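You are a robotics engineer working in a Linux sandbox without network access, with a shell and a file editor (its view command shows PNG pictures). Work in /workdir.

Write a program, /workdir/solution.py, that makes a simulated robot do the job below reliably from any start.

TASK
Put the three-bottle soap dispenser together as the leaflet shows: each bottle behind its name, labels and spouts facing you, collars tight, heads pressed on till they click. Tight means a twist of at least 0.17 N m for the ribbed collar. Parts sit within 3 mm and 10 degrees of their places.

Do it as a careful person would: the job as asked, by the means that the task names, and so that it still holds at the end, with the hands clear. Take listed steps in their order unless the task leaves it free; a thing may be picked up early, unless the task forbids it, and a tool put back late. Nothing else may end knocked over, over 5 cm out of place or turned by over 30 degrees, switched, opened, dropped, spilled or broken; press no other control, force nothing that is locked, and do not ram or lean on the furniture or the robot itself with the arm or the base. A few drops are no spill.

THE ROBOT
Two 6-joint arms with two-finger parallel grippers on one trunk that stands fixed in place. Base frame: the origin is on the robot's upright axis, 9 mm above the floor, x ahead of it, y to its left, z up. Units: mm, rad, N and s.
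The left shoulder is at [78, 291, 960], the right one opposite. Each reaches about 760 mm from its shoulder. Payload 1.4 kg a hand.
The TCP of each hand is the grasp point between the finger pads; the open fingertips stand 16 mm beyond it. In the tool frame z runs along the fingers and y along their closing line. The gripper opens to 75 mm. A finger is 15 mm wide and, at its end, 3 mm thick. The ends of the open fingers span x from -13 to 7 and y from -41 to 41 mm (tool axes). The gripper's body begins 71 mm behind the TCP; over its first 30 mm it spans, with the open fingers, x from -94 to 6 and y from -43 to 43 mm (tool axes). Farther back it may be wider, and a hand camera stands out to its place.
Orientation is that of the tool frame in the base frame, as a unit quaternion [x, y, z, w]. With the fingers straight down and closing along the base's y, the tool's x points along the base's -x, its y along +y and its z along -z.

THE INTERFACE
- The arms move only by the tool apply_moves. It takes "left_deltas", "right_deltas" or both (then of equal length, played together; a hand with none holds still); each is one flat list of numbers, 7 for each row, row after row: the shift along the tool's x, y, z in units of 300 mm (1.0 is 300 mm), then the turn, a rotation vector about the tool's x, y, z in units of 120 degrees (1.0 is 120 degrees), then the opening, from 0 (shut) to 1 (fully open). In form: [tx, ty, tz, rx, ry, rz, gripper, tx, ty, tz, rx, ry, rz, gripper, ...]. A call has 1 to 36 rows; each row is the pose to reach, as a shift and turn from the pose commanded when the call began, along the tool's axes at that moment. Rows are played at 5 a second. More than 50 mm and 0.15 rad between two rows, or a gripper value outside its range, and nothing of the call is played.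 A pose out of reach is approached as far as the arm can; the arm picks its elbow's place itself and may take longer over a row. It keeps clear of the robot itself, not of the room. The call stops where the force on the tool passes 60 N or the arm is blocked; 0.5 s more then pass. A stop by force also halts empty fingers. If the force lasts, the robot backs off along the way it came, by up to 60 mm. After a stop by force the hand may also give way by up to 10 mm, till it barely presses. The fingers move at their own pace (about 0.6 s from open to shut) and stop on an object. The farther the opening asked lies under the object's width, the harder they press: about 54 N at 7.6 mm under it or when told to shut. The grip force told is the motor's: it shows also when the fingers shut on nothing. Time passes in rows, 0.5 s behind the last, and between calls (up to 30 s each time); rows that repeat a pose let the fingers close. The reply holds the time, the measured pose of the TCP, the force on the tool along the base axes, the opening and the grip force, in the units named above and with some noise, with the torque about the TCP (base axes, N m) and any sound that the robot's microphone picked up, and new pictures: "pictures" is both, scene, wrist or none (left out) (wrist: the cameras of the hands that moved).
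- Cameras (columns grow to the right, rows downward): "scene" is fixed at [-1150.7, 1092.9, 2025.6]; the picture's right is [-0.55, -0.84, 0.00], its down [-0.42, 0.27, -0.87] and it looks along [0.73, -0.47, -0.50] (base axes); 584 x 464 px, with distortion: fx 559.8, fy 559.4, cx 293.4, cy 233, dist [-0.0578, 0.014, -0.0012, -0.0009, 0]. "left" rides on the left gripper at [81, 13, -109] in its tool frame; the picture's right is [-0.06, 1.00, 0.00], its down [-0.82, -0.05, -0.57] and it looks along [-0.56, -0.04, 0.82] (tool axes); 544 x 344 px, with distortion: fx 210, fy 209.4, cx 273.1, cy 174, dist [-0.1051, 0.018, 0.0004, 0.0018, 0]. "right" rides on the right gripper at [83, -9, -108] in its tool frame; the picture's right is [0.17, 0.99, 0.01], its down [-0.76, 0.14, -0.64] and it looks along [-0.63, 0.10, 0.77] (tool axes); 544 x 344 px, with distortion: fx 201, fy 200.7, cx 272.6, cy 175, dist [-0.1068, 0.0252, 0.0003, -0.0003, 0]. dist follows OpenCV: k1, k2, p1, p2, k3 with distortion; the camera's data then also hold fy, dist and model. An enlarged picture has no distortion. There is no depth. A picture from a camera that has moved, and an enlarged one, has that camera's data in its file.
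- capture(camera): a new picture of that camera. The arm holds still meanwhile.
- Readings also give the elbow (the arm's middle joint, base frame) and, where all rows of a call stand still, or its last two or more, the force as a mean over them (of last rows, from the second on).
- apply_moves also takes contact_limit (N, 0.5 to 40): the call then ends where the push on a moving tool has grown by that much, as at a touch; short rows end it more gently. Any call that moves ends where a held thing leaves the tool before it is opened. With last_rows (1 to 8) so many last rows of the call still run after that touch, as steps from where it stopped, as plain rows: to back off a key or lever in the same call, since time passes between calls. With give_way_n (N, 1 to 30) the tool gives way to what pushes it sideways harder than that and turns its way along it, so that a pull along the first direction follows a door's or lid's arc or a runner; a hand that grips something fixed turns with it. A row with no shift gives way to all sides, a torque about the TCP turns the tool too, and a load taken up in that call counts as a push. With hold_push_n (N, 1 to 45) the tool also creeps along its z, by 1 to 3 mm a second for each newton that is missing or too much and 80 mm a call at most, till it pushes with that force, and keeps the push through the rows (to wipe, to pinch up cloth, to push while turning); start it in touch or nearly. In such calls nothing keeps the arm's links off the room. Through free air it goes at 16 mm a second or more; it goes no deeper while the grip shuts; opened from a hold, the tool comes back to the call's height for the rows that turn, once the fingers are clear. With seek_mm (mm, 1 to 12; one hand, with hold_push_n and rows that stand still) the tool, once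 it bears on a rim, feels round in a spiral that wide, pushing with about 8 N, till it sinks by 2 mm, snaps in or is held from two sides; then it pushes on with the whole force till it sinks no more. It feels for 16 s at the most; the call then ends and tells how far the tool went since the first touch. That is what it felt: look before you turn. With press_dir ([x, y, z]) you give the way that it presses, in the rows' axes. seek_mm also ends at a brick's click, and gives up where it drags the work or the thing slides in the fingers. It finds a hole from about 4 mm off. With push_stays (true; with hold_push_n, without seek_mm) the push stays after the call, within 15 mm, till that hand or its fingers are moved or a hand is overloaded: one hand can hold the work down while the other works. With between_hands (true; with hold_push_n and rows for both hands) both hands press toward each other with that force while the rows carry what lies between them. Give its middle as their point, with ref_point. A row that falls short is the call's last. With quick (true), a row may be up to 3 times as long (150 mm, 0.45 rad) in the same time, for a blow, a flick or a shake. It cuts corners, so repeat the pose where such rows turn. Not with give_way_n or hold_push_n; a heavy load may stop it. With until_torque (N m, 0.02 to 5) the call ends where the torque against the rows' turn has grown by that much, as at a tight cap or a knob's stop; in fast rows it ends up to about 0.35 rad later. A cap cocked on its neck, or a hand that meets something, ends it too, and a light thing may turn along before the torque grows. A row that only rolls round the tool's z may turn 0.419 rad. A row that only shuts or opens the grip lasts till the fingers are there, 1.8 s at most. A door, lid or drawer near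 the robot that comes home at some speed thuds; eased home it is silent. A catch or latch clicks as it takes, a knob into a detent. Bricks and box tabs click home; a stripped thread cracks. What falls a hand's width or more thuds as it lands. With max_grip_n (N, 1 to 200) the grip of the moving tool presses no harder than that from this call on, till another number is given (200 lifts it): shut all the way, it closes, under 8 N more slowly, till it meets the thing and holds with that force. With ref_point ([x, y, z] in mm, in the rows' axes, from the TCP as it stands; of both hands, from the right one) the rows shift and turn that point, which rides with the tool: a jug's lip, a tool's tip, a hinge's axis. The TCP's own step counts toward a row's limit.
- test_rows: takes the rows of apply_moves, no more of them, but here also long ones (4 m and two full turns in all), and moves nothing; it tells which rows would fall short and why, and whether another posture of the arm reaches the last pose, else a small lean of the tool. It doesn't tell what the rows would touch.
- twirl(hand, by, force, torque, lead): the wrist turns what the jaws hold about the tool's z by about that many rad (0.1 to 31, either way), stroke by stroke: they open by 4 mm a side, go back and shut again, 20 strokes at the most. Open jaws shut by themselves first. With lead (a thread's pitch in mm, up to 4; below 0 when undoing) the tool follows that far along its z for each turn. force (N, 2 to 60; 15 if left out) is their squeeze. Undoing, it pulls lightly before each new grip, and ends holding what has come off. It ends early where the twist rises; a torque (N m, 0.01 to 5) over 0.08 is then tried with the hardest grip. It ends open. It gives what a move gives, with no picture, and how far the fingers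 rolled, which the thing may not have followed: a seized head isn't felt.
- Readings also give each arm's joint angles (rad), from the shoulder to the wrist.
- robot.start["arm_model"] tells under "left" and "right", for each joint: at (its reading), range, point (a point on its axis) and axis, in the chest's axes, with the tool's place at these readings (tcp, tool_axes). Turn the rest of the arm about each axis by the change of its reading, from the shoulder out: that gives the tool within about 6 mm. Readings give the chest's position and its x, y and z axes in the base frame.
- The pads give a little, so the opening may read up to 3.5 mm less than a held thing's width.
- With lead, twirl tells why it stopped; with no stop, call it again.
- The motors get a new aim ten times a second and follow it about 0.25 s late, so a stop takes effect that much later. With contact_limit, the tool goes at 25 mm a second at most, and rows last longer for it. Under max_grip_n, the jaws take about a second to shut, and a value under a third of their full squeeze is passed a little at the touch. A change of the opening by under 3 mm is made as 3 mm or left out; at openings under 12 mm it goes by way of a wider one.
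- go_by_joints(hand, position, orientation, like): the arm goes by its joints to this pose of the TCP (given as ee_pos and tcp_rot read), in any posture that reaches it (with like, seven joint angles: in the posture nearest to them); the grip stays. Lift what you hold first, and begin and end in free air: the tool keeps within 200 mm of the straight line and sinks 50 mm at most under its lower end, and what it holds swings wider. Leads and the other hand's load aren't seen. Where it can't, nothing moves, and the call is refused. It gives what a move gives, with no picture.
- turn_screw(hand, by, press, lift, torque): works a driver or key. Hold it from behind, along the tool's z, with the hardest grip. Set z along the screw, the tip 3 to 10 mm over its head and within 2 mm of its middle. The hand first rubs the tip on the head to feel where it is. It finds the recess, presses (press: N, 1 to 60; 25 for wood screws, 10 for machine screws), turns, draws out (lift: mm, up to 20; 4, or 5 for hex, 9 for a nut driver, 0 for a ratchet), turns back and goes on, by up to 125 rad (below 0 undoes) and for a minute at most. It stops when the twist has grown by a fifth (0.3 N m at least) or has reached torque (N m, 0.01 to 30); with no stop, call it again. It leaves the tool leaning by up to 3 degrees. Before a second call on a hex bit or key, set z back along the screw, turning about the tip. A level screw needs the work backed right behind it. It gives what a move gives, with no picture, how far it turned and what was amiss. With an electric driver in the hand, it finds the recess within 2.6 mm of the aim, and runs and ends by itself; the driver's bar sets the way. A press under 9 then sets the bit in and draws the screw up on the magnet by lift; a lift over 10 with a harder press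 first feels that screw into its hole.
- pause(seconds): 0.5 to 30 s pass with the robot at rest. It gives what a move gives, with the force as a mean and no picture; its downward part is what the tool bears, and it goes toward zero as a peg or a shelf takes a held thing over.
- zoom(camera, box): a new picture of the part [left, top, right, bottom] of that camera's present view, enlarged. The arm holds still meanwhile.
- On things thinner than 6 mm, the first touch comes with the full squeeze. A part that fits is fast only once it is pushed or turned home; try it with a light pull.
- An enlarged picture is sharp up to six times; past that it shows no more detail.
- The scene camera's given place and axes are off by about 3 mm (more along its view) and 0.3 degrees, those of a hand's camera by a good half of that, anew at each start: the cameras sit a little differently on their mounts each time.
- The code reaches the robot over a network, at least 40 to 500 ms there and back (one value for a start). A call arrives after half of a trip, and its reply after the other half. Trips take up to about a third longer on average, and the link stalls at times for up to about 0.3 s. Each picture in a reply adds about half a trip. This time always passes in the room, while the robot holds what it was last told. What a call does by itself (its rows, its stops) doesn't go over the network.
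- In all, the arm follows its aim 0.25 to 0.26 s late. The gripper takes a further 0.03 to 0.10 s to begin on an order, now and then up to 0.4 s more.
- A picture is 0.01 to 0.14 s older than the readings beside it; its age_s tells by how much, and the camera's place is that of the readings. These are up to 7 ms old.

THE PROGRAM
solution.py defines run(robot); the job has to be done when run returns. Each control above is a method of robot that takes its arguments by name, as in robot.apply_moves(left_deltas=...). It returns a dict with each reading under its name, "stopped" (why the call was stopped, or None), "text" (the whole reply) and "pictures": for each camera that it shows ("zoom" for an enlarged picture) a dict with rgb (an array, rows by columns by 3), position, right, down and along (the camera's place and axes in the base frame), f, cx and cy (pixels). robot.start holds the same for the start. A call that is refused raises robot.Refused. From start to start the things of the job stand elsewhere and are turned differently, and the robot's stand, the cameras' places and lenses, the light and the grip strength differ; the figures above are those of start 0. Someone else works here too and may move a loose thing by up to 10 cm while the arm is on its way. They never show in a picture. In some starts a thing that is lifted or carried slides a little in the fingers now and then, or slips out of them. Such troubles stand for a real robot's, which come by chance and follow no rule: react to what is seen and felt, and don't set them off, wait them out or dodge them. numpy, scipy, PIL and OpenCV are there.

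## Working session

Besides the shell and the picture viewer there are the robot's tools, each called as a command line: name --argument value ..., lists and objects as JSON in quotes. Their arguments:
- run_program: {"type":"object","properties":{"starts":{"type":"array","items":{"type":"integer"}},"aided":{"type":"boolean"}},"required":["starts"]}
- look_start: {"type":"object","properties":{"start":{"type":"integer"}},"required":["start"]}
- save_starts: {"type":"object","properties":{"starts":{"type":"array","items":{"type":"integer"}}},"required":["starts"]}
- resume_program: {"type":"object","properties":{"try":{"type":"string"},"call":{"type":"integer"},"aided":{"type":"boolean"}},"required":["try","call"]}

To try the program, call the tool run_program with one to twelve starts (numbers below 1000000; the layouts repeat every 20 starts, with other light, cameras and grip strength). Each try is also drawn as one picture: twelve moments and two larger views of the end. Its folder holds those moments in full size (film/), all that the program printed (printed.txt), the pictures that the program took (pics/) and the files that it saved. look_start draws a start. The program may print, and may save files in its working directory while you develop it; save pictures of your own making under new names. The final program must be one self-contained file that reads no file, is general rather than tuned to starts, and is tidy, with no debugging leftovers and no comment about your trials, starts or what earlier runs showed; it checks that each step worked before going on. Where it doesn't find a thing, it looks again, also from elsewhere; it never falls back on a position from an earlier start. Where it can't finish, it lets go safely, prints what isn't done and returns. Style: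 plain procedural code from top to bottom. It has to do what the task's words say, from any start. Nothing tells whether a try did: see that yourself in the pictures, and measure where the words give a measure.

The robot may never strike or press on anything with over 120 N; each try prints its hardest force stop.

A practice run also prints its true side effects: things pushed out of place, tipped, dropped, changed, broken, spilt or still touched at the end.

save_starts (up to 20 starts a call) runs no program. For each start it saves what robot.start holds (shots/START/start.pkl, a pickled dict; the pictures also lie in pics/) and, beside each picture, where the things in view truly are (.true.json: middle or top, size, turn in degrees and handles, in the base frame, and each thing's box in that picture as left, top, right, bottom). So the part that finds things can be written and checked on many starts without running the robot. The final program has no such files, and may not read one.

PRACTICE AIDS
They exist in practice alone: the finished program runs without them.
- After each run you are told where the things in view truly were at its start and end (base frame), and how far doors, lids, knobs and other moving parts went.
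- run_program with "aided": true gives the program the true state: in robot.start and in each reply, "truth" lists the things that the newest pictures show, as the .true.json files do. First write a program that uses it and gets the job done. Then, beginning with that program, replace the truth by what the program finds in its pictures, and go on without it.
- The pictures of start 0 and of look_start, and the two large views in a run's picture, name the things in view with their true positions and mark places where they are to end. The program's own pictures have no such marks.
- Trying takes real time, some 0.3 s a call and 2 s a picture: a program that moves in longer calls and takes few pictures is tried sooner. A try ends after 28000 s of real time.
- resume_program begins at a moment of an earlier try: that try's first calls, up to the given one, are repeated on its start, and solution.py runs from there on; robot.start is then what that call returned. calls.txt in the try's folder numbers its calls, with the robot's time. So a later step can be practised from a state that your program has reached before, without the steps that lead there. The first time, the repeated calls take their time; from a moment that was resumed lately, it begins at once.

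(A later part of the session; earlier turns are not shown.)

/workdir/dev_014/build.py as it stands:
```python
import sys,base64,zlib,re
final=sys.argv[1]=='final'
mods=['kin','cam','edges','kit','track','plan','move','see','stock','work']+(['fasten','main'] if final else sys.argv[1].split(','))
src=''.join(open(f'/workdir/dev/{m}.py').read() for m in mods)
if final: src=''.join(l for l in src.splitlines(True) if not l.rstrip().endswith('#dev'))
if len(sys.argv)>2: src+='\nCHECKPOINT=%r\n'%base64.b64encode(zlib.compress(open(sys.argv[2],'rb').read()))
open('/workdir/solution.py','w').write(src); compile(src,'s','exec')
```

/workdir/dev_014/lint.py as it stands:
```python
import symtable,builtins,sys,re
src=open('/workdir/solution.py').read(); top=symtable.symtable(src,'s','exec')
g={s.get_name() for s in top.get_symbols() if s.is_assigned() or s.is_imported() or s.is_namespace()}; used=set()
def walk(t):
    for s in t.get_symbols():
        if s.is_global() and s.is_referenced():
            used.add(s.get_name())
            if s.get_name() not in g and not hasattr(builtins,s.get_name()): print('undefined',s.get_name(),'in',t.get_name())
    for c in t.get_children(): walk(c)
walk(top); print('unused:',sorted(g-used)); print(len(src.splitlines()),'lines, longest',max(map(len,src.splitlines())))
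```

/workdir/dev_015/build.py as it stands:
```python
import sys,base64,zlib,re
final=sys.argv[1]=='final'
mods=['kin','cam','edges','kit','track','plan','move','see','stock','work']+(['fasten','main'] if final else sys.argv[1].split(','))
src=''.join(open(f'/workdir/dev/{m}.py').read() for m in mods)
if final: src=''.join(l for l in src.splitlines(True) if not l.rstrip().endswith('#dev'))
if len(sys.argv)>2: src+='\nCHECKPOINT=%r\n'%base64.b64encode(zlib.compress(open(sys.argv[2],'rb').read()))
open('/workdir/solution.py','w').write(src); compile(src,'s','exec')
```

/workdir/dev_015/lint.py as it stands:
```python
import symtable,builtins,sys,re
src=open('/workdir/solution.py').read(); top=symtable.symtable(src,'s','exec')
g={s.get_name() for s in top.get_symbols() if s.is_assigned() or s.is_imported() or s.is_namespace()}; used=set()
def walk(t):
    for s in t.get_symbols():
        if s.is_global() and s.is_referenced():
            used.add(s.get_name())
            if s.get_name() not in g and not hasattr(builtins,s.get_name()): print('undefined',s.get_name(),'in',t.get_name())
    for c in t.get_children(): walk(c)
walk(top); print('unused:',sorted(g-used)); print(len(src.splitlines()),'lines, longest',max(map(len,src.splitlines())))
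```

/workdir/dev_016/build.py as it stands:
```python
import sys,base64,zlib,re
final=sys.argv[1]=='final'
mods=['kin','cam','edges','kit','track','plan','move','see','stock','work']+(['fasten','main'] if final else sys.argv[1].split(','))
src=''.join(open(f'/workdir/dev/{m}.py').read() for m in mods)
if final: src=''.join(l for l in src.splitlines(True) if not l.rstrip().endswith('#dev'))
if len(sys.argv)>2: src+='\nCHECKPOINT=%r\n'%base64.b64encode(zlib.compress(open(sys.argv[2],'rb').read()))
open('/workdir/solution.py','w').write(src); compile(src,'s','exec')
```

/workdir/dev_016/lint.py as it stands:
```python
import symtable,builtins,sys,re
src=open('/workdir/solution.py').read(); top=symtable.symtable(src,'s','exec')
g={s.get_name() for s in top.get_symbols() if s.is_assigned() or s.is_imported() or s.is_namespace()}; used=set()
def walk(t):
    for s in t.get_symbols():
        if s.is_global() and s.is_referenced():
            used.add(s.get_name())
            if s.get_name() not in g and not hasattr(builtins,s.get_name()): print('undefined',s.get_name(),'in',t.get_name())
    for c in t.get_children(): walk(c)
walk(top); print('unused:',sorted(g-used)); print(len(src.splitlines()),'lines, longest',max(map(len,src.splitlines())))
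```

```bash
cd /workdir && ls && ls dev && wc -l dev/*.py solution.py && python3 dev/build.py fasten,harness,main && python3 dev/lint.py
```

```text
dev
dev_014
dev_015
dev_016
pics
runs
shots
solution.py
start0
tmp
all.py
ba2.py
ba3.py
ba4.py
build.py
calls.py
cam.py
collect.py
dry.py
e0.py
e1.py
e2.py
e3.py
ea.py
ed.py
edges.py
exp0.py
exp1.py
exp2.py
exp3.py
fasten.py
geo.py
harness.py
kin.py
kit.py
lint.py
main.py
mkcp.py
mont.py
move.py
off.py
off2.py
plan.py
replay.py
see.py
show.sh
stock.py
survey.py
track.py
truth.py
work.py
    20 dev/all.py
    88 dev/ba2.py
    23 dev/ba3.py
    33 dev/ba4.py
     7 dev/build.py
    15 dev/calls.py
    18 dev/cam.py
    15 dev/collect.py
    98 dev/dry.py
    83 dev/e0.py
   104 dev/e1.py
    36 dev/e2.py
    45 dev/e3.py
    31 dev/ea.py
     6 dev/ed.py
   207 dev/edges.py
    30 dev/exp0.py
    13 dev/exp1.py
    36 dev/exp2.py
    31 dev/exp3.py
   106 dev/fasten.py
    35 dev/geo.py
    58 dev/harness.py
   109 dev/kin.py
    22 dev/kit.py
    10 dev/lint.py
   129 dev/main.py
    12 dev/mkcp.py
    15 dev/mont.py
   171 dev/move.py
   102 dev/off.py
     6 dev/off2.py
   170 dev/plan.py
    54 dev/replay.py
   252 dev/see.py
   150 dev/stock.py
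    39 dev/survey.py
   254 dev/track.py
     8 dev/truth.py
   242 dev/work.py
  1888 solution.py
  4771 total
undefined CHECKPOINT in restore
unused: ['run']
1888 lines, longest 239
```

```bash
cd /workdir && cat dev/fasten.py dev/main.py dev/harness.py
```

```text
# A collar's height when it is screwed home, its thread's pitch, and the twists (N m) at which it counts as snug and as tight.
TIGHT_Z, LEAD, SNUG_TWIST, TIGHT_TWIST = 125.7, 3.0, 0.15, 0.32


def plan_twist(thing):
    """The hand and the hold with which a collar is best screwed down, and the angle of one stroke."""
    tools, _ = holds(thing, 4)
    plans = []
    for hand in ARMS:
        costs = worst = hold_costs(hand, thing, at_height(thing["T"], TIGHT_Z), 4)
        for span in range(1, 23):
            worst = np.maximum(worst, np.roll(costs, -span, 0))
            plans.append((worst.min() + 60 / span, hand, tools[np.unravel_index(worst.argmin(), worst.shape)], span * 2 * np.pi / len(tools)))
    cost, *plan = min(plans, key=lambda entry: entry[0])
    note('TWIST PLAN', cost, plan[0], 'lean', np.arccos(-plan[1][2, 2]), np.degrees(plan[2]))  #dev
    if not np.isfinite(cost):
        raise Failed("no way is found to turn the collar")
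    return plan


def swing(hand, T, tool, start, end, pace=0.12, push=0.0):
    """Joint angles that take a hold round the axis of a part at T, from one angle to another."""
    angles = np.linspace(start, end, int(abs(end - start) / pace) + 2)
    path = joints_for(hand, np.array([T @ pose(rot(2, angle)) @ tool for angle in angles]))
    return [q + FRICTION * np.tanh(60 * step / pace) + bearing(hand, q, T[:3, 3], push) for q, step in zip(path[1:], np.diff(path, axis=0))]


def follow_collar(thing, hand):
    """Looks how far down its thread a collar has come."""
    T, quality = match(thing, look(hand, extent("collar", thing["T"])), thing["T"], 1.0, free=True)
    note('  collar', T[:3, 3], 'expected', thing["T"][:3, 3], 'quality %.2f' % quality); tell(thing, T)  #dev
    if quality > 0.4:
        seen = np.clip(T[:3, 3] - [thing["seat"], 0, 0], (-2, -2, TIGHT_Z), (2, 2, HOME["collar"])) + [thing["seat"], 0, 0]
        thing["T"] = pose(thing["T"][:3, :3], (thing["T"][:3, 3] + 2 * seen) / 3)


def turn_collar(thing, hand, tool, start, end, pace, grip, twist):
    """Grips a collar and turns it till the twist is felt. Gives the angle reached and whether it was felt."""
    home_in(hand, thing["T"] @ pose(rot(2, start)) @ tool, 1)
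    squeeze(hand, 0, grip)
    if not 28 < ARMS[hand]["width"] / scale() < 37:
        raise Failed("the collar isn't gripped")
    reply = play(hand, swing(hand, thing["T"], tool, start, end, pace, 20 * pace), until_torque=twist)
    angle = (start + end) / 2 + between(thing["T"] @ pose(rot(2, (start + end) / 2)) @ tool, hand_pose(hand))[5]
    thing["T"] = at_height(thing["T"], max(thing["T"][2, 3] - LEAD * (start - angle) / (2 * np.pi), TIGHT_Z))
    note('  stroke %.2f %.2f' % (start, angle), twist, between(thing["T"], hand_pose(hand) @ inv(tool))[:3], ARMS[hand]["width"], reply[hand + "_finger_force"], reply[hand + "_ft_torque"], ARMS[hand]["force"], bool(reply["stopped"]))  #dev
    return angle, bool(reply["stopped"])


def tighten(thing):
    """Screws a collar down in long strokes with a light grip till it is snug, and then tight in a slow one with a firm grip."""
    hand, tool, span = plan_twist(thing)
    watch(other(hand), thing["T"][:3, 3], [thing["T"] @ pose(rot(2, part * span)) @ tool for part in (0, 1, 0.5)])
    travel(hand, raised(thing["T"] @ pose(rot(2, span)) @ tool, 45), opening=48)
    start, snug, effort = span, False, 1.0
    for number in range(int(32 / span) + 8):
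        if number % 2 == 0 or snug:
            follow_collar(thing, hand)
        manner = (0.015, 45, TIGHT_TWIST) if snug else (0.11, 20 * effort, SNUG_TWIST * effort)
        angle, felt = turn_collar(thing, hand, tool, start, span - start, *manner)
        if snug and felt:
            thing.update(hand=hand, width=34)
            let_go(thing, thing["T"])
            confirm(thing, hand, at_height(thing["T"], TIGHT_Z))
            return
        if snug or number * span > 28:
            effort = min(effort + 0.25, 2)
        start, snug = span / 2 + 0.25 if felt else span, felt
        play(hand, [ARMS[hand]["q"]] * 4, 48)
        settle(hand, thing["T"] @ pose(rot(2, start)) @ tool, swing(hand, thing["T"], tool, angle, start))
    raise Failed("the collar doesn't get tight")


def press(thing, goal):
    """Presses the held head onto its stem till it clicks."""
    for _ in range(3):
        if thing["clicked"]:
            return
        shove(thing, goal, 57)
    if not thing["clicked"]:
        raise Failed("the head doesn't click")


def aim_spout(thing):
    """Turns a head on its stem till its spout points to the front."""
    tools, _ = holds(thing)
    for _ in range(4):
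        goal = pose(p=thing["T"][:3, 3])
        yaw = between(goal, thing["T"])[5]
        if abs(yaw) < 0.1:
            return
        costs = {hand: hold_costs(hand, thing, thing["T"]) + hold_costs(hand, thing, goal) + own_costs(thing) for hand in ARMS}
        hand = min(ARMS, key=lambda hand: costs[hand].min())
        tool = tools.reshape(-1, 4, 4)[costs[hand].argmin()]
        watch(other(hand), goal[:3, 3], [goal @ tool])
        travel(hand, raised(thing["T"] @ tool, 45), opening=44)
        look(hand)
        settle(hand, thing["T"] @ tool)
        squeeze(hand, 0, 25)
        settle(hand, goal @ tool, swing(hand, goal, tool, yaw, 0))
        thing.update(hand=hand, width=26)
        let_go(thing, goal)
        confirm(thing, hand, goal)
    raise Failed("the spout doesn't turn to the front")


def choose(kind, seat):
    """The part for a seat: of the bottles the one with its tag's colour, else the loose one that has given least trouble."""
    if kind == "bottle":
        if kind in missing():
            raise Failed("a bottle isn't found")
        if "tags" not in STATE:
            STATE["tags"] = read_tags()
        rank = (STATE["tags"] < STATE["tags"][SEATS.index(seat)]).sum()
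        return sorted(of_kind(kind), key=lambda thing: thing["tint"][1])[rank]
    loose = [thing for thing in of_kind(kind) if "seat" not in thing]
    if not loose:
        raise Failed(f"a {kind} isn't found")
    return min(loose, key=lambda thing: (np.linalg.norm(thing["T"][:2, 3] - [seat, 0]) > 30, thing.get("tries", 0), -thing["T"][0, 3]))


def secure_stems():
    """Hangs a stem that only leans on the rack into a free hole, before it falls."""
    for thing in of_kind("stem"):
        if propped(thing["T"]) and free_holes(thing) and STATE.get("secured", 0) < 2:
            STATE["secured"] = STATE.get("secured", 0) + 1
            set_down(thing, fetch(thing, free_holes(thing)[0])[0])


def mount(kind, seat):
    """Puts one part in its place and fastens it."""
    thing = next((thing for thing in of_kind(kind) if thing.get("seat") == seat), None)
    if thing is None:
        if kind in missing() or "lost" in STATE:
            take_stock(STATE.pop("lost", None))
        if kind == "bottle":
            secure_stems()
        thing = choose(kind, seat)
        thing["tries"] = thing.get("tries", 0) + 1
        if kind == "bottle":
            find_label(thing)
        goal, views = fetch(thing, pose(p=(seat, 0, HOME[kind])))
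        hand = thing["hand"]
        if kind in ("collar", "head"):
            goal[:2, 3] = stem_axis(seat, views)
        if kind == "bottle":
            read_labels(views[1::2])
            note('  signs', thing["signs"])  #dev
            if where(thing)[0, 0] < 0.7:
                raise Failed("the bottle's label isn't in front")
        insert(thing, goal)
        if kind == "head":
            press(thing, goal)
            thing["seat"] = seat
        let_go(thing, goal)
        confirm(thing, hand, goal)
        thing["seat"] = seat
    if kind == "collar":
        tighten(thing)
    if kind == "head":
        aim_spout(thing)
    thing["done"] = True


def put_back(thing, attempt):
    """Returns a held part to where it was taken from, or a stem to the rack. At the third attempt it is left where it has got to."""
    hand, kind, T = thing["hand"], thing["kind"], thing["T"]
    squeeze(hand, 0)
    if ARMS[hand]["width"] < 3 or attempt >= 2:
        lose(thing)
        return
    if kind == "stem" and upright(where(thing)) and free_holes(thing):
        T = free_holes(thing)[0] @ pose(rot(2, between(EYE, where(thing))[5]))
    over = raised(T, 0.95 * LIFT[kind])
    travel(hand, over @ inv(thing["grip"]))
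    if attempt == 0:
        watch(other(hand), over[:3, 3], [T @ inv(thing["grip"])])
        measure_grip(thing, extent(kind, over))
        settle(hand, over @ inv(thing["grip"]))
    set_down(thing, T)


def free_hands():
    """Puts back what a hand still holds, and lifts empty hands off the work."""
    for attempt in range(4):
        try:
            for thing in [thing for thing in THINGS if thing.get("hand")]:
                put_back(thing, attempt)
            for hand, arm in ARMS.items():
                if arm["opening"] == 0 or gaps(hand_pose(hand), hand_balls(hand, arm["width"]), obstacles()).min() < 20:
                    play(hand, [arm["q"]])
                    squeeze(hand, arm["width"] / scale() + (14 if arm["opening"] == 0 else 0))
                    play(hand, straight(hand, raised(hand_pose(hand), 45)))
            return
        except (Failed, ValueError) as trouble:
            print("While freeing the hands:", trouble)


def run(robot):
    robot = Logged(robot)  #dev
    reset(robot)
    steps = [(kind, seat) for kind in COUNTS for seat in ((0.0,) if kind == "plate" else SEATS[::-1])]
    failures = dict.fromkeys(steps, 0)

    def undone():
        return [(kind, seat) for kind, seat in steps if not any(thing.get("done") and thing["seat"] == seat for thing in of_kind(kind))]

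    def name(step):
        return f"{('left', 'middle', 'right')[SEATS.index(step[1])]} {step[0]}"

    try:
        if "CHECKPOINT" in globals(): restore(robot); globals()["begin"] = lambda: None  #dev
        begin()
        while undone() and failures[undone()[0]] < 6:
            step = undone()[0]
            checkpoint('STEP ' + name(step))  #dev
            try:
                mount(*step)
            except (Failed, ValueError) as trouble:
                if isinstance(trouble, ValueError): import traceback; print(traceback.format_exc())  #dev
                print(f"Trouble with the {name(step)}: {trouble}")
                note('TROUBLE', trouble)  #dev
                failures[step] += 1
                if sum(failures.values()) > 8: return  #dev
                free_hands()
        final()  #dev
        for hand in ARMS:
            park(hand)
    except Failed as trouble:
        print("Stopped:", trouble)
    except TimeCap: pass  #dev
    print("Not done: " + ", ".join(map(name, undone())) if undone() else "The dispenser is put together.")
    note('END', undone())  #dev


import pickle, time, base64, zlib
np.set_printoptions(precision=2, suppress=True, linewidth=220)
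T0 = time.time()
CAP = 78
class TimeCap(Exception): pass
class Logged:
    offline = False
    def __init__(self, robot):
        self.r = robot; self.Refused = robot.Refused; self.start = robot.start; self.n = 0
        self.f = open('log.pkl', 'wb'); self.put('start', {}, robot.start); self.last = robot.start; self.truth = robot.start.get('truth'); self.t = 0
    def put(self, name, kw, r):
        r = dict(r); r['pictures'] = {c: dict(p, rgb=cv2.imencode('.png', p['rgb'])[1].tobytes()) for c, p in r['pictures'].items()}
        pickle.dump((name, kw, r), self.f); self.f.flush()
    def __getattr__(self, name):
        def f(**kw):
            r = getattr(self.r, name)(**kw); self.n += 1; self.put(name, kw, r); self.last = r
            if r.get('truth'): self.truth = r['truth']
            self.t = r.get('time_s', self.t)
            if time.time() - T0 > CAP * 60: note('TIME CAP'); raise TimeCap()
            extra = [l for l in r['text'].split('\n') if not l.startswith(('left', 'right', 'chest', 'time_s', 'stops so far'))]
            if extra and name not in ('zoom', 'capture'): note('TEXT', name, extra)
            return r
        return f
def note(*a):
    r = STATE.get('robot')
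    print(f'[{r.n} {r.t:.0f}s {time.process_time():.0f}c {(time.time() - T0) / 60:.1f}m]', *a, file=open('notes.txt', 'a') if not r.offline else None)
def checkpoint(tag):
    r = STATE['robot']; note('CHECKPOINT', tag)
    if not r.offline: pickle.dump(({k: v for k, v in STATE.items() if k not in ('robot',)}, {h: {k: v for k, v in a.items() if k != 'views'} for h, a in ARMS.items()}, THINGS), open(f'cp_{r.n}.pkl', 'wb'))
def restore(robot):
    s, a, t = pickle.loads(zlib.decompress(base64.b64decode(CHECKPOINT)))
    STATE.update(s, robot=robot); ARMS.update(a); THINGS[:] = t
def p6(T): return np.r_[T[:3, 3], np.degrees(logm(T[:3, :3]))]
def true_parts(tr):
    out = []
    B = [t for t in tr if t['name'] == 'dispenser holder']
    if 'K' not in STATE and B: STATE['K'] = pose(rot(2, np.radians(B[0]['yaw'])), B[0]['centre'][:2] + [B[0]['foot_top_z'][0]])
    K = STATE.get('K', to_base(EYE))
    for t in tr:
        for n, c in (('bottle', (0, 0, 61)), ('plate', (0, 0, 3)), ('collar', (0, 0, 8)), ('head', (0, -10.5, 10.5)), ('stem', (0, 0, 68.75))):
            if t['name'].endswith(n) and t['name'].split()[0] in ('square', 'neck', 'ribbed', 'pump'):
                T = pose(K[:3, :3].T @ rot(2, np.radians(t['yaw'])), apply(inv(K), t['centre']) / scale())
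                out.append(dict(kind=n, T=T @ pose(p=-np.array(c)), name=t['name'], tilt=t['tilt'], c=c, at=T[:3, 3]))
    return out
def tell(thing, T=None):
    if not STATE['robot'].truth: return
    T = where(thing) if T is None else T
    c = [t for t in true_parts(STATE['robot'].truth) if t['kind'] == thing['kind']]
    if c:
        t = min(c, key=lambda t: np.linalg.norm(t['at'] - apply(T, t['c'])))
        note('      true', t['name'][-22:], p6(t['T'])[[0, 1, 2, 5]], 'tilt', t['tilt'], 'ERR', apply(T, t['c']) - t['at'], round(p6(inv(t['T']) @ T)[5], 1) if thing['kind'] in ('bottle', 'head', 'plate') else '')
def final():
    r = STATE['robot']
    if r.truth:
        call('capture', camera='scene')
        note('FINAL', ' | '.join('%s %s t%s' % (t['name'].split()[-2][:4] + t['kind'][:2], p6(t['T'])[[0, 1, 2, 5]].round(1), t['tilt']) for t in true_parts(r.truth)))
```

run_program --starts '[500,501,504,505,506,507,510,514,515,518,508,512]' --aided true

```text
start 500: the program ran to its end; ended at 1664 s after 632 calls; force stops 0; side effects: none; picture: runs/019_start500/film.png
truly, at the start (base frame, mm): square shampoo bottle middle [453.0, 461.0, 795.0], turned -34.0 degrees; pump stem middle [568.0, -120.0, 807.0], turned 73.0 degrees; square conditioner bottle middle [403.0, 322.0, 795.0], turned 21.0 degrees; pump stem middle [566.0, -165.0, 807.0], turned -64.0 degrees; square body soap bottle middle [450.0, 394.0, 795.0], turned 165.0 degrees; pump stem middle [563.0, -209.0, 807.0], turned -93.0 degrees; neck plate middle [605.0, 389.0, 752.0], turned 84.0 degrees; ribbed collar middle [462.0, -94.0, 746.0], turned 135.0 degrees; pump head middle [378.0, -98.0, 748.0], turned 104.0 degrees; ribbed collar middle [436.0, -191.0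, 746.0], turned 60.0 degrees; pump head middle [377.0, -155.0, 748.0], turned -132.0 degrees; ribbed collar middle [471.0, -224.0, 746.0], turned 38.0 degrees; pump head middle [355.0, -223.0, 748.0], turned -155.0 degrees; dispenser holder middle [479.0, 121.0, 799.0], turned -93.0 degrees; dispenser kit board middle [479.0, 121.0, 786.0], turned -93.0 degrees
truly, at the end (base frame, mm): square shampoo bottle middle [483.0, 185.0, 809.0], turned -94.0 degrees; pump stem middle [484.0, 185.0, 832.0], turned 126.0 degrees; square conditioner bottle middle [479.0, 121.0, 809.0], turned -94.0 degrees; pump stem middle [479.0, 122.0, 832.0], turned -41.0 degrees; square body soap bottle middle [475.0, 58.0, 809.0], turned -93.0 degrees; pump stem middle [475.0, 59.0, 832.0], turned -49.0 degrees; neck plate middle [479.0, 122.0, 848.0], turned 87.0 degrees; ribbed collar middle [483.0, 185.0, 863.0], turned -12.0 degrees; pump head middle [474.0, 185.0, 896.0], turned -92.0 degrees; ribbed collar middle [479.0, 121.0, 863.0], turned -88.0 degrees; pump head middle [469.0, 122.0, 896.0], turned -93.0 degrees; ribbed collar middle [475.0, 58.0, 863.0], turned -109.0 degrees; pump head middle [465.0, 59.0, 896.0], turned -93.0 degrees
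The dispenser is put together.

start 501: the program ran to its end; ended at 1845 s after 710 calls; force stops 0; side effects: none; picture: runs/019_start501/film.png
truly, at the start (base frame, mm): square shampoo bottle middle [471.0, 337.0, 812.0], turned 96.0 degrees; pump stem middle [575.0, -284.0, 824.0], turned 160.0 degrees; square conditioner bottle middle [457.0, 252.0, 812.0], turned -13.0 degrees; pump stem middle [570.0, -329.0, 824.0], turned 140.0 degrees; square body soap bottle middle [448.0, 173.0, 812.0], turned 87.0 degrees; pump stem middle [565.0, -374.0, 824.0], turned -61.0 degrees; neck plate middle [637.0, 222.0, 768.0], turned -78.0 degrees; ribbed collar middle [451.0, -264.0, 762.0], turned 3.0 degrees; pump head middle [368.0, -235.0, 764.0], turned 2.0 degrees; ribbed collar middle [438.0, -308.0, 762.0], turned -143.0 degrees; pump head middle [369.0, -311.0, 764.0], turned -8.0 degrees; ribbed collar middle [432.0, -407.0, 762.0], turned 19.0 degrees; pump head middle [353.0, -373.0, 764.0], turned -95.0 degrees
truly, at the end (base frame, mm): square shampoo bottle middle [505.0, 27.0, 825.0], turned -96.0 degrees; pump stem middle [504.0, 27.0, 848.0], turned -166.0 degrees; square conditioner bottle middle [497.0, -37.0, 825.0], turned -97.0 degrees; pump stem middle [496.0, -37.0, 848.0], turned 179.0 degrees; square body soap bottle middle [491.0, -101.0, 825.0], turned -97.0 degrees; pump stem middle [490.0, -101.0, 848.0], turned -38.0 degrees; neck plate middle [498.0, -36.0, 865.0], turned -96.0 degrees; ribbed collar middle [505.0, 27.0, 880.0], turned 72.0 degrees; pump head middle [494.0, 28.0, 913.0], turned -96.0 degrees; ribbed collar middle [497.0, -37.0, 880.0], turned -79.0 degrees; pump head middle [487.0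, -36.0, 913.0], turned -97.0 degrees; ribbed collar middle [491.0, -101.0, 880.0], turned 127.0 degrees; pump head middle [480.0, -100.0, 913.0], turned -96.0 degrees
Trouble with the right collar: the collar isn't where it was
While pressing: stopped in row 6 (left hand): the arm was blocked; the commanded pose is now the measured one
Trouble with the left head: a pose is out of reach
The dispenser is put together.

start 504: the program ran to its end; ended at 1619 s after 673 calls; force stops 0; side effects: none; picture: runs/019_start504/film.png
truly, at the start (base frame, mm): square shampoo bottle middle [386.0, 415.0, 805.0], turned -134.0 degrees; pump stem middle [586.0, -150.0, 817.0], turned 123.0 degrees; square conditioner bottle middle [393.0, 325.0, 805.0], turned 175.0 degrees; pump stem middle [589.0, -195.0, 817.0], turned 115.0 degrees; square body soap bottle middle [406.0, 246.0, 805.0], turned -106.0 degrees; pump stem middle [591.0, -240.0, 817.0], turned 3.0 degrees; neck plate middle [563.0, 360.0, 761.0], turned 82.0 degrees; ribbed collar middle [454.0, -125.0, 755.0], turned -149.0 degrees; pump head middle [376.0, -106.0, 757.0], turned 63.0 degrees; ribbed collar middle [486.0, -176.0, 755.0], turned 0.0 degrees; pump head middle [402.0, -184.0, 757.0], turned 120.0 degrees; ribbed collar middle [469.0, -253.0, 755.0], turned 21.0 degrees; pump head middle [408.0, -255.0, 757.0], turned 10.0 degrees; dispenser holder middle [469.0, 80.0, 808.0], turned -87.0 degrees; dispenser kit board middle [469.0, 80.0, 795.0], turned -87.0 degrees
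truly, at the end (base frame, mm): square shampoo bottle middle [465.0, 145.0, 818.0], turned -87.0 degrees; pump stem middle [464.0, 145.0, 841.0], turned 155.0 degrees; square conditioner bottle middle [469.0, 81.0, 818.0], turned -88.0 degrees; pump stem middle [468.0, 81.0, 841.0], turned 127.0 degrees; square body soap bottle middle [472.0, 17.0, 818.0], turned -87.0 degrees; pump stem middle [472.0, 18.0, 841.0], turned 40.0 degrees; neck plate middle [469.0, 81.0, 857.0], turned -87.0 degrees; ribbed collar middle [465.0, 145.0, 872.0], turned 129.0 degrees; pump head middle [454.0, 144.0, 906.0], turned -87.0 degrees; ribbed collar middle [469.0, 81.0, 872.0], turned -52.0 degrees; pump head middle [459.0, 81.0, 906.0], turned -87.0 degrees; ribbed collar middle [472.0, 17.0, 872.0], turned -18.0 degrees; pump head middle [462.0, 18.0, 906.0], turned -87.0 degrees
Trouble with the left collar: the collar isn't where it was
The dispenser is put together.

start 505: the program ran to its end; ended at 1468 s after 640 calls; force stops 0; side effects: none; picture: runs/019_start505/film.png
truly, at the start (base frame, mm): square shampoo bottle middle [325.0, 562.0, 804.0], turned 116.0 degrees; pump stem middle [611.0, 78.0, 817.0], turned -160.0 degrees; square conditioner bottle middle [356.0, 435.0, 804.0], turned -62.0 degrees; pump stem middle [620.0, 32.0, 817.0], turned 74.0 degrees; square body soap bottle middle [309.0, 637.0, 804.0], turned -76.0 degrees; pump stem middle [610.0, -31.0, 816.0], turned 70.0 degrees; neck plate middle [510.0, 588.0, 760.0], turned 117.0 degrees; ribbed collar middle [507.0, 57.0, 753.0], turned -34.0 degrees; pump head middle [440.0, 71.0, 756.0], turned 93.0 degrees; ribbed collar middle [493.0, -12.0, 753.0],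 turned 88.0 degrees; pump head middle [416.0, 8.0, 756.0], turned -151.0 degrees; ribbed collar middle [537.0, -49.0, 753.0], turned 58.0 degrees; pump head middle [437.0, -109.0, 756.0], turned -54.0 degrees; dispenser holder middle [458.0, 296.0, 808.0], turned -79.0 degrees
truly, at the end (base frame, mm): square shampoo bottle middle [445.0, 361.0, 818.0], turned -80.0 degrees; pump stem middle [445.0, 361.0, 842.0], turned -86.0 degrees; square conditioner bottle middle [458.0, 296.0, 818.0], turned -79.0 degrees; pump stem middle [459.0, 296.0, 842.0], turned 125.0 degrees; square body soap bottle middle [472.0, 231.0, 818.0], turned -79.0 degrees; pump stem middle [471.0, 232.0, 842.0], turned 122.0 degrees; neck plate middle [458.0, 296.0, 859.0], turned 102.0 degrees; ribbed collar middle [445.0, 361.0, 874.0], turned 132.0 degrees; pump head middle [436.0, 359.0, 909.0], turned -77.0 degrees; ribbed collar middle [458.0, 296.0, 874.0], turned -103.0 degrees; pump head middle [449.0, 294.0, 909.0], turned -78.0 degrees; ribbed collar middle [472.0, 231.0, 874.0], turned -142.0 degrees; pump head middle [461.0, 230.0, 909.0], turned -78.0 degrees; dispenser holder middle [458.0, 296.0, 808.0], turned -79.0 degrees; dispenser kit board middle [458.0, 296.0, 795.0], turned -79.0 degrees
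The dispenser is put together.

start 506: the program ran to its end; ended at 1526 s after 709 calls; force stops 0; side effects: none; picture: runs/019_start506/film.png
truly, at the start (base frame, mm): square shampoo bottle middle [413.0, 365.0, 812.0], turned -71.0 degrees; pump stem middle [671.0, -119.0, 825.0], turned -7.0 degrees; square conditioner bottle middle [366.0, 434.0, 812.0], turned -138.0 degrees; pump stem middle [682.0, -165.0, 825.0], turned 144.0 degrees; square body soap bottle middle [424.0, 285.0, 812.0], turned 169.0 degrees; pump stem middle [692.0, -212.0, 825.0], turned 165.0 degrees; neck plate middle [557.0, 406.0, 766.0], turned -94.0 degrees; ribbed collar middle [563.0, -95.0, 759.0], turned 3.0 degrees; pump head middle [462.0, -128.0, 761.0], turned -118.0 degrees; ribbed collar middle [572.0, -209.0, 759.0], turned -90.0 degrees; pump head middle [471.0, -185.0, 761.0], turned 148.0 degrees; ribbed collar middle [558.0, -270.0, 759.0], turned 80.0 degrees; pump head middle [494.0, -258.0, 761.0], turned 2.0 degrees; dispenser holder middle [509.0, 102.0, 816.0], turned -77.0 degrees; dispenser kit board middle [509.0, 102.0, 802.0], turned -77.0 degrees
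truly, at the end (base frame, mm): square shampoo bottle middle [494.0, 169.0, 826.0], turned -78.0 degrees; pump stem middle [495.0, 170.0, 850.0], turned 26.0 degrees; square conditioner bottle middle [509.0, 103.0, 826.0], turned -78.0 degrees; pump stem middle [508.0, 103.0, 850.0], turned 173.0 degrees; square body soap bottle middle [523.0, 37.0, 826.0], turned -77.0 degrees; pump stem middle [524.0, 36.0, 850.0], turned -171.0 degrees; neck plate middle [509.0, 103.0, 867.0], turned 103.0 degrees; ribbed collar middle [494.0, 169.0, 884.0], turned 132.0 degrees; pump head middle [484.0, 167.0, 919.0], turned -77.0 degrees; ribbed collar middle [509.0, 103.0, 884.0], turned 76.0 degrees; pump head middle [498.0, 101.0, 919.0], turned -77.0 degrees; ribbed collar middle [523.0, 37.0, 884.0], turned -115.0 degrees; pump head middle [514.0, 34.0, 919.0], turned -77.0 degrees
Trouble with the left bottle: stopped in row 5 (left hand): the held thing left the tool; the commanded pose is now the measured one
The dispenser is put together.

start 507: the program ran to its end; ended at 1456 s after 639 calls; force stops 0; side effects: none; picture: runs/019_start507/film.png
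truly, at the start (base frame, mm): square shampoo bottle middle [330.0, 525.0, 806.0], turned -55.0 degrees; pump stem middle [616.0, -53.0, 818.0], turned 52.0 degrees; square conditioner bottle middle [341.0, 423.0, 806.0], turned 146.0 degrees; pump stem middle [624.0, -98.0, 818.0], turned -122.0 degrees; square body soap bottle middle [385.0, 326.0, 806.0], turned 88.0 degrees; pump stem middle [632.0, -143.0, 818.0], turned -57.0 degrees; neck plate middle [528.0, 458.0, 762.0], turned -68.0 degrees; ribbed collar middle [486.0, -59.0, 755.0], turned -133.0 degrees; pump head middle [396.0, -74.0, 758.0], turned 144.0 degrees; ribbed collar middle [497.0, -108.0, 755.0], turned 146.0 degrees; pump head middle [449.0, -135.0, 758.0], turned 125.0 degrees; ribbed collar middle [537.0, -172.0, 755.0], turned 136.0 degrees; pump head middle [449.0, -202.0, 758.0], turned -125.0 degrees; dispenser holder middle [471.0, 165.0, 809.0], turned -80.0 degrees; dispenser kit board middle [471.0, 165.0, 796.0], turned -80.0 degrees
truly, at the end (base frame, mm): square shampoo bottle middle [459.0, 229.0, 819.0], turned -80.0 degrees; pump stem middle [459.0, 229.0, 843.0], turned 108.0 degrees; square conditioner bottle middle [471.0, 165.0, 819.0], turned -80.0 degrees; pump stem middle [470.0, 166.0, 843.0], turned -93.0 degrees; square body soap bottle middle [482.0, 102.0, 819.0], turned -80.0 degrees; pump stem middle [482.0, 102.0, 843.0], turned -36.0 degrees; neck plate middle [471.0, 165.0, 859.0], turned -80.0 degrees; ribbed collar middle [459.0, 229.0, 874.0], turned 123.0 degrees; pump head middle [449.0, 228.0, 908.0], turned -81.0 degrees; ribbed collar middle [471.0, 165.0, 874.0], turned 52.0 degrees; pump head middle [460.0, 164.0, 908.0], turned -81.0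 degrees; ribbed collar middle [482.0, 102.0, 874.0], turned 32.0 degrees; pump head middle [472.0, 101.0, 908.0], turned -80.0 degrees
The dispenser is put together.

start 510: the program ran to its end; ended at 1585 s after 698 calls; force stops 0; side effects: none; picture: runs/019_start510/film.png
truly, at the start (base frame, mm): square shampoo bottle middle [438.0, 264.0, 804.0], turned 174.0 degrees; pump stem middle [585.0, -159.0, 816.0], turned 68.0 degrees; square conditioner bottle middle [484.0, 351.0, 804.0], turned 52.0 degrees; pump stem middle [580.0, -205.0, 816.0], turned -96.0 degrees; square body soap bottle middle [469.0, 452.0, 804.0], turned 112.0 degrees; pump stem middle [576.0, -250.0, 816.0], turned 139.0 degrees; neck plate middle [645.0, 353.0, 760.0], turned 91.0 degrees; ribbed collar middle [469.0, -128.0, 754.0], turned -171.0 degrees; pump head middle [377.0, -133.0, 756.0], turned 45.0 degrees; ribbed collar middle [481.0, -182.0, 754.0], turned 110.0 degrees; pump head middle [374.0, -201.0, 756.0], turned -94.0 degrees; ribbed collar middle [448.0, -241.0, 754.0], turned -8.0 degrees; pump head middle [373.0, -271.0, 756.0], turned -111.0 degrees; dispenser holder middle [505.0, 88.0, 808.0], turned -96.0 degrees; dispenser kit board middle [505.0, 88.0, 794.0], turned -96.0 degrees
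truly, at the end (base frame, mm): square shampoo bottle middle [511.0, 153.0, 817.0], turned -96.0 degrees; pump stem middle [511.0, 153.0, 841.0], turned 92.0 degrees; square conditioner bottle middle [505.0, 88.0, 817.0], turned -97.0 degrees; pump stem middle [505.0, 89.0, 841.0], turned -76.0 degrees; square body soap bottle middle [498.0, 24.0, 817.0], turned -96.0 degrees; pump stem middle [498.0, 24.0, 841.0], turned 160.0 degrees; neck plate middle [505.0, 89.0, 857.0], turned 84.0 degrees; ribbed collar middle [511.0, 153.0, 872.0], turned 32.0 degrees; pump head middle [502.0, 154.0, 905.0], turned -97.0 degrees; ribbed collar middle [505.0, 88.0, 872.0], turned -17.0 degrees; pump head middle [495.0, 90.0, 905.0], turned -95.0 degrees; ribbed collar middle [498.0, 24.0, 872.0], turned -115.0 degrees; pump head middle [488.0, 26.0, 906.0], turned -98.0 degrees
truly, parts that move: blue welcome box left inner wall turns from 90 (shut) to 0 (open) degrees: -0 at the start, -0 to -0 on the way, -0 at the end; blue welcome box left front ear turns from 90 (shut) to 0 (open) degrees: -0 at the start, -0 to -0 on the way, -0 at the end
The dispenser is put together.

start 514: the program ran to its end; ended at 1743 s after 733 calls; force stops 0; side effects: none; picture: runs/019_start514/film.png
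truly, at the start (base frame, mm): square shampoo bottle middle [452.0, 312.0, 805.0], turned 78.0 degrees; pump stem middle [633.0, -206.0, 817.0], turned -142.0 degrees; square conditioner bottle middle [447.0, 236.0, 805.0], turned -99.0 degrees; pump stem middle [635.0, -251.0, 817.0], turned -139.0 degrees; square body soap bottle middle [453.0, 386.0, 805.0], turned 176.0 degrees; pump stem middle [637.0, -297.0, 817.0], turned 142.0 degrees; neck plate middle [613.0, 305.0, 761.0], turned 100.0 degrees; ribbed collar middle [525.0, -174.0, 754.0], turned -5.0 degrees; pump head middle [446.0, -189.0, 757.0], turned -138.0 degrees; ribbed collar middle [525.0, -279.0, 754.0], turned -170.0 degrees; pump head middle [442.0, -272.0, 757.0], turned 162.0 degrees; ribbed collar middle [505.0, -340.0, 754.0], turned -164.0 degrees; pump head middle [428.0, -357.0, 757.0], turned 26.0 degrees; dispenser holder middle [518.0, 29.0, 809.0], turned -87.0 degrees; dispenser kit board middle [518.0, 29.0, 795.0], turned -87.0 degrees
truly, at the end (base frame, mm): square shampoo bottle middle [515.0, 93.0, 818.0], turned -88.0 degrees; pump stem middle [515.0, 93.0, 842.0], turned -132.0 degrees; square conditioner bottle middle [518.0, 29.0, 818.0], turned -88.0 degrees; pump stem middle [518.0, 28.0, 842.0], turned -54.0 degrees; square body soap bottle middle [521.0, -35.0, 818.0], turned -88.0 degrees; pump stem middle [520.0, -35.0, 842.0], turned 173.0 degrees; neck plate middle [518.0, 28.0, 858.0], turned 92.0 degrees; ribbed collar middle [515.0, 93.0, 873.0], turned -161.0 degrees; pump head middle [505.0, 92.0, 907.0], turned -85.0 degrees; ribbed collar middle [518.0, 29.0, 873.0], turned 48.0 degrees; pump head middle [508.0, 27.0, 907.0], turned -84.0 degrees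; ribbed collar middle [521.0, -35.0, 873.0], turned 59.0 degrees; pump head middle [510.0, -36.0, 907.0], turned -85.0 degrees
While pressing: stopped in row 6 (right hand): the arm was blocked; the commanded pose is now the measured one
While pressing: stopped in row 6 (right hand): the arm was blocked; the commanded pose is now the measured one
The dispenser is put together.

start 515: the program ran to its end; ended at 1493 s after 682 calls; force stops 0; side effects: none; picture: runs/019_start515/film.png
truly, at the start (base frame, mm): square shampoo bottle middle [483.0, 256.0, 800.0], turned 135.0 degrees; pump stem middle [559.0, -180.0, 812.0], turned -83.0 degrees; square conditioner bottle middle [535.0, 350.0, 800.0], turned -49.0 degrees; pump stem middle [548.0, -223.0, 812.0], turned 20.0 degrees; square body soap bottle middle [544.0, 445.0, 800.0], turned -57.0 degrees; pump stem middle [538.0, -267.0, 812.0], turned 98.0 degrees; neck plate middle [678.0, 309.0, 757.0], turned 66.0 degrees; ribbed collar middle [426.0, -127.0, 751.0], turned -33.0 degrees; pump head middle [361.0, -97.0, 753.0], turned 53.0 degrees; ribbed collar middle [414.0, -202.0, 751.0], turned 16.0 degrees; pump head middle [351.0, -202.0, 753.0], turned 178.0 degrees; ribbed collar middle [413.0, -253.0, 751.0], turned -161.0 degrees; pump head middle [310.0, -275.0, 753.0], turned 163.0 degrees
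truly, at the end (base frame, mm): square shampoo bottle middle [529.0, 135.0, 814.0], turned -104.0 degrees; pump stem middle [529.0, 135.0, 837.0], turned -68.0 degrees; square conditioner bottle middle [514.0, 74.0, 814.0], turned -104.0 degrees; pump stem middle [514.0, 74.0, 837.0], turned 6.0 degrees; square body soap bottle middle [499.0, 11.0, 814.0], turned -104.0 degrees; pump stem middle [498.0, 11.0, 837.0], turned 144.0 degrees; neck plate middle [514.0, 73.0, 853.0], turned 76.0 degrees; ribbed collar middle [529.0, 135.0, 868.0], turned -158.0 degrees; pump head middle [519.0, 138.0, 901.0], turned -103.0 degrees; ribbed collar middle [514.0, 74.0, 868.0], turned -179.0 degrees; pump head middle [505.0, 76.0, 901.0], turned -105.0 degrees; ribbed collar middle [499.0, 11.0, 868.0], turned 14.0 degrees; pump head middle [489.0, 14.0, 901.0], turned -104.0 degrees
The dispenser is put together.

start 518: the program ran to its end; ended at 1573 s after 733 calls; force stops 0; side effects: none; picture: runs/019_start518/film.png
truly, at the start (base frame, mm): square shampoo bottle middle [437.0, 189.0, 806.0], turned -80.0 degrees; pump stem middle [556.0, -246.0, 818.0], turned 120.0 degrees; square conditioner bottle middle [490.0, 374.0, 806.0], turned 153.0 degrees; pump stem middle [550.0, -291.0, 818.0], turned -161.0 degrees; square body soap bottle middle [444.0, 304.0, 806.0], turned -31.0 degrees; pump stem middle [544.0, -337.0, 818.0], turned -77.0 degrees; neck plate middle [629.0, 271.0, 761.0], turned -114.0 degrees; ribbed collar middle [422.0, -187.0, 755.0], turned -168.0 degrees; pump head middle [369.0, -202.0, 757.0], turned -124.0 degrees; ribbed collar middle [412.0, -277.0, 755.0], turned 38.0 degrees; pump head middle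 [358.0, -256.0, 757.0], turned 25.0 degrees; ribbed collar middle [408.0, -371.0, 755.0], turned 97.0 degrees; pump head middle [346.0, -353.0, 757.0], turned -11.0 degrees; dispenser holder middle [483.0, 8.0, 809.0], turned -97.0 degrees; dispenser kit board middle [483.0, 8.0, 796.0], turned -97.0 degrees
truly, at the end (base frame, mm): square shampoo bottle middle [491.0, 72.0, 819.0], turned -99.0 degrees; pump stem middle [491.0, 73.0, 843.0], turned 125.0 degrees; square conditioner bottle middle [483.0, 8.0, 819.0], turned -98.0 degrees; pump stem middle [483.0, 8.0, 843.0], turned -167.0 degrees; square body soap bottle middle [474.0, -57.0, 819.0], turned -98.0 degrees; pump stem middle [475.0, -57.0, 843.0], turned -40.0 degrees; neck plate middle [482.0, 8.0, 859.0], turned -98.0 degrees; ribbed collar middle [491.0, 72.0, 875.0], turned 153.0 degrees; pump head middle [481.0, 74.0, 909.0], turned -96.0 degrees; ribbed collar middle [483.0, 8.0, 875.0], turned -1.0 degrees; pump head middle [473.0, 9.0, 909.0], turned -97.0 degrees; ribbed collar middle [474.0, -57.0, 875.0], turned -22.0 degrees; pump head middle [465.0, -55.0, 909.0], turned -97.0 degrees
Trouble with the right collar: the collar isn't where it was
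The dispenser is put together.

start 508: the program ran to its end; ended at 1715 s after 784 calls; force stops 0; side effects: none; picture: runs/019_start508/film.png
truly, at the start (base frame, mm): square shampoo bottle middle [511.0, 342.0, 802.0], turned 147.0 degrees; pump stem middle [614.0, -175.0, 815.0], turned -170.0 degrees; square conditioner bottle middle [510.0, 464.0, 802.0], turned 156.0 degrees; pump stem middle [610.0, -222.0, 815.0], turned 59.0 degrees; square body soap bottle middle [474.0, 246.0, 802.0], turned -157.0 degrees; pump stem middle [605.0, -268.0, 815.0], turned 124.0 degrees; neck plate middle [667.0, 346.0, 758.0], turned 104.0 degrees; ribbed collar middle [495.0, -122.0, 751.0], turned -28.0 degrees; pump head middle [441.0, -162.0, 754.0], turned 160.0 degrees; ribbed collar middle [504.0, -207.0, 751.0], turned 103.0 degrees; pump head middle [407.0, -220.0, 754.0], turned 132.0 degrees; ribbed collar middle [467.0, -283.0, 751.0], turned -71.0 degrees; pump head middle [392.0, -272.0, 754.0], turned 28.0 degrees; dispenser holder middle [532.0, 78.0, 806.0], turned -96.0 degrees; dispenser kit board middle [532.0, 78.0, 793.0], turned -96.0 degrees
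truly, at the end (base frame, mm): square shampoo bottle middle [538.0, 144.0, 816.0], turned -97.0 degrees; pump stem middle [539.0, 144.0, 840.0], turned -157.0 degrees; square conditioner bottle middle [532.0, 78.0, 816.0], turned -96.0 degrees; pump stem middle [532.0, 78.0, 840.0], turned 89.0 degrees; square body soap bottle middle [526.0, 13.0, 816.0], turned -96.0 degrees; pump stem middle [526.0, 13.0, 840.0], turned 164.0 degrees; neck plate middle [532.0, 78.0, 857.0], turned 84.0 degrees; ribbed collar middle [538.0, 144.0, 872.0], turned 122.0 degrees; pump head middle [529.0, 145.0, 907.0], turned -97.0 degrees; ribbed collar middle [532.0, 78.0, 872.0], turned -78.0 degrees; pump head middle [522.0, 79.0, 907.0], turned -96.0 degrees; ribbed collar middle [526.0, 13.0, 872.0], turned 138.0 degrees; pump head middle [516.0, 14.0, 907.0], turned -95.0 degrees
Trouble with the middle bottle: the bottle's label isn't in front
The dispenser is put together.

start 512: the program ran to its end; ended at 1565 s after 629 calls; force stops 0; side effects: none; picture: runs/019_start512/film.png
truly, at the start (base frame, mm): square shampoo bottle middle [442.0, 409.0, 798.0], turned -2.0 degrees; pump stem middle [576.0, -177.0, 810.0], turned 13.0 degrees; square conditioner bottle middle [438.0, 274.0, 798.0], turned -53.0 degrees; pump stem middle [576.0, -222.0, 810.0], turned -127.0 degrees; square body soap bottle middle [431.0, 346.0, 798.0], turned -8.0 degrees; pump stem middle [575.0, -267.0, 810.0], turned 167.0 degrees; neck plate middle [590.0, 333.0, 755.0], turned 103.0 degrees; ribbed collar middle [457.0, -164.0, 748.0], turned -35.0 degrees; pump head middle [380.0, -167.0, 750.0], turned -60.0 degrees; ribbed collar middle [472.0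, -222.0, 748.0], turned 2.0 degrees; pump head middle [363.0, -237.0, 750.0], turned 1.0 degrees; ribbed collar middle [445.0, -282.0, 748.0], turned -32.0 degrees; pump head middle [388.0, -293.0, 750.0], turned -81.0 degrees; dispenser holder middle [474.0, 63.0, 802.0], turned -91.0 degrees; dispenser kit board middle [474.0, 63.0, 789.0], turned -91.0 degrees
truly, at the end (base frame, mm): square shampoo bottle middle [475.0, 128.0, 811.0], turned -91.0 degrees; pump stem middle [475.0, 128.0, 835.0], turned 42.0 degrees; square conditioner bottle middle [474.0, 63.0, 811.0], turned -91.0 degrees; pump stem middle [474.0, 63.0, 835.0], turned -97.0 degrees; square body soap bottle middle [474.0, -1.0, 811.0], turned -92.0 degrees; pump stem middle [474.0, -2.0, 835.0], turned -149.0 degrees; neck plate middle [474.0, 64.0, 851.0], turned 89.0 degrees; ribbed collar middle [475.0, 128.0, 867.0], turned 147.0 degrees; pump head middle [465.0, 128.0, 900.0], turned -89.0 degrees; ribbed collar middle [474.0, 63.0, 867.0], turned -148.0 degrees; pump head middle [465.0, 63.0, 900.0], turned -90.0 degrees; ribbed collar middle [474.0, -1.0, 867.0], turned 158.0 degrees; pump head middle [464.0, -2.0, 900.0], turned -90.0 degrees
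The dispenser is put together.
```

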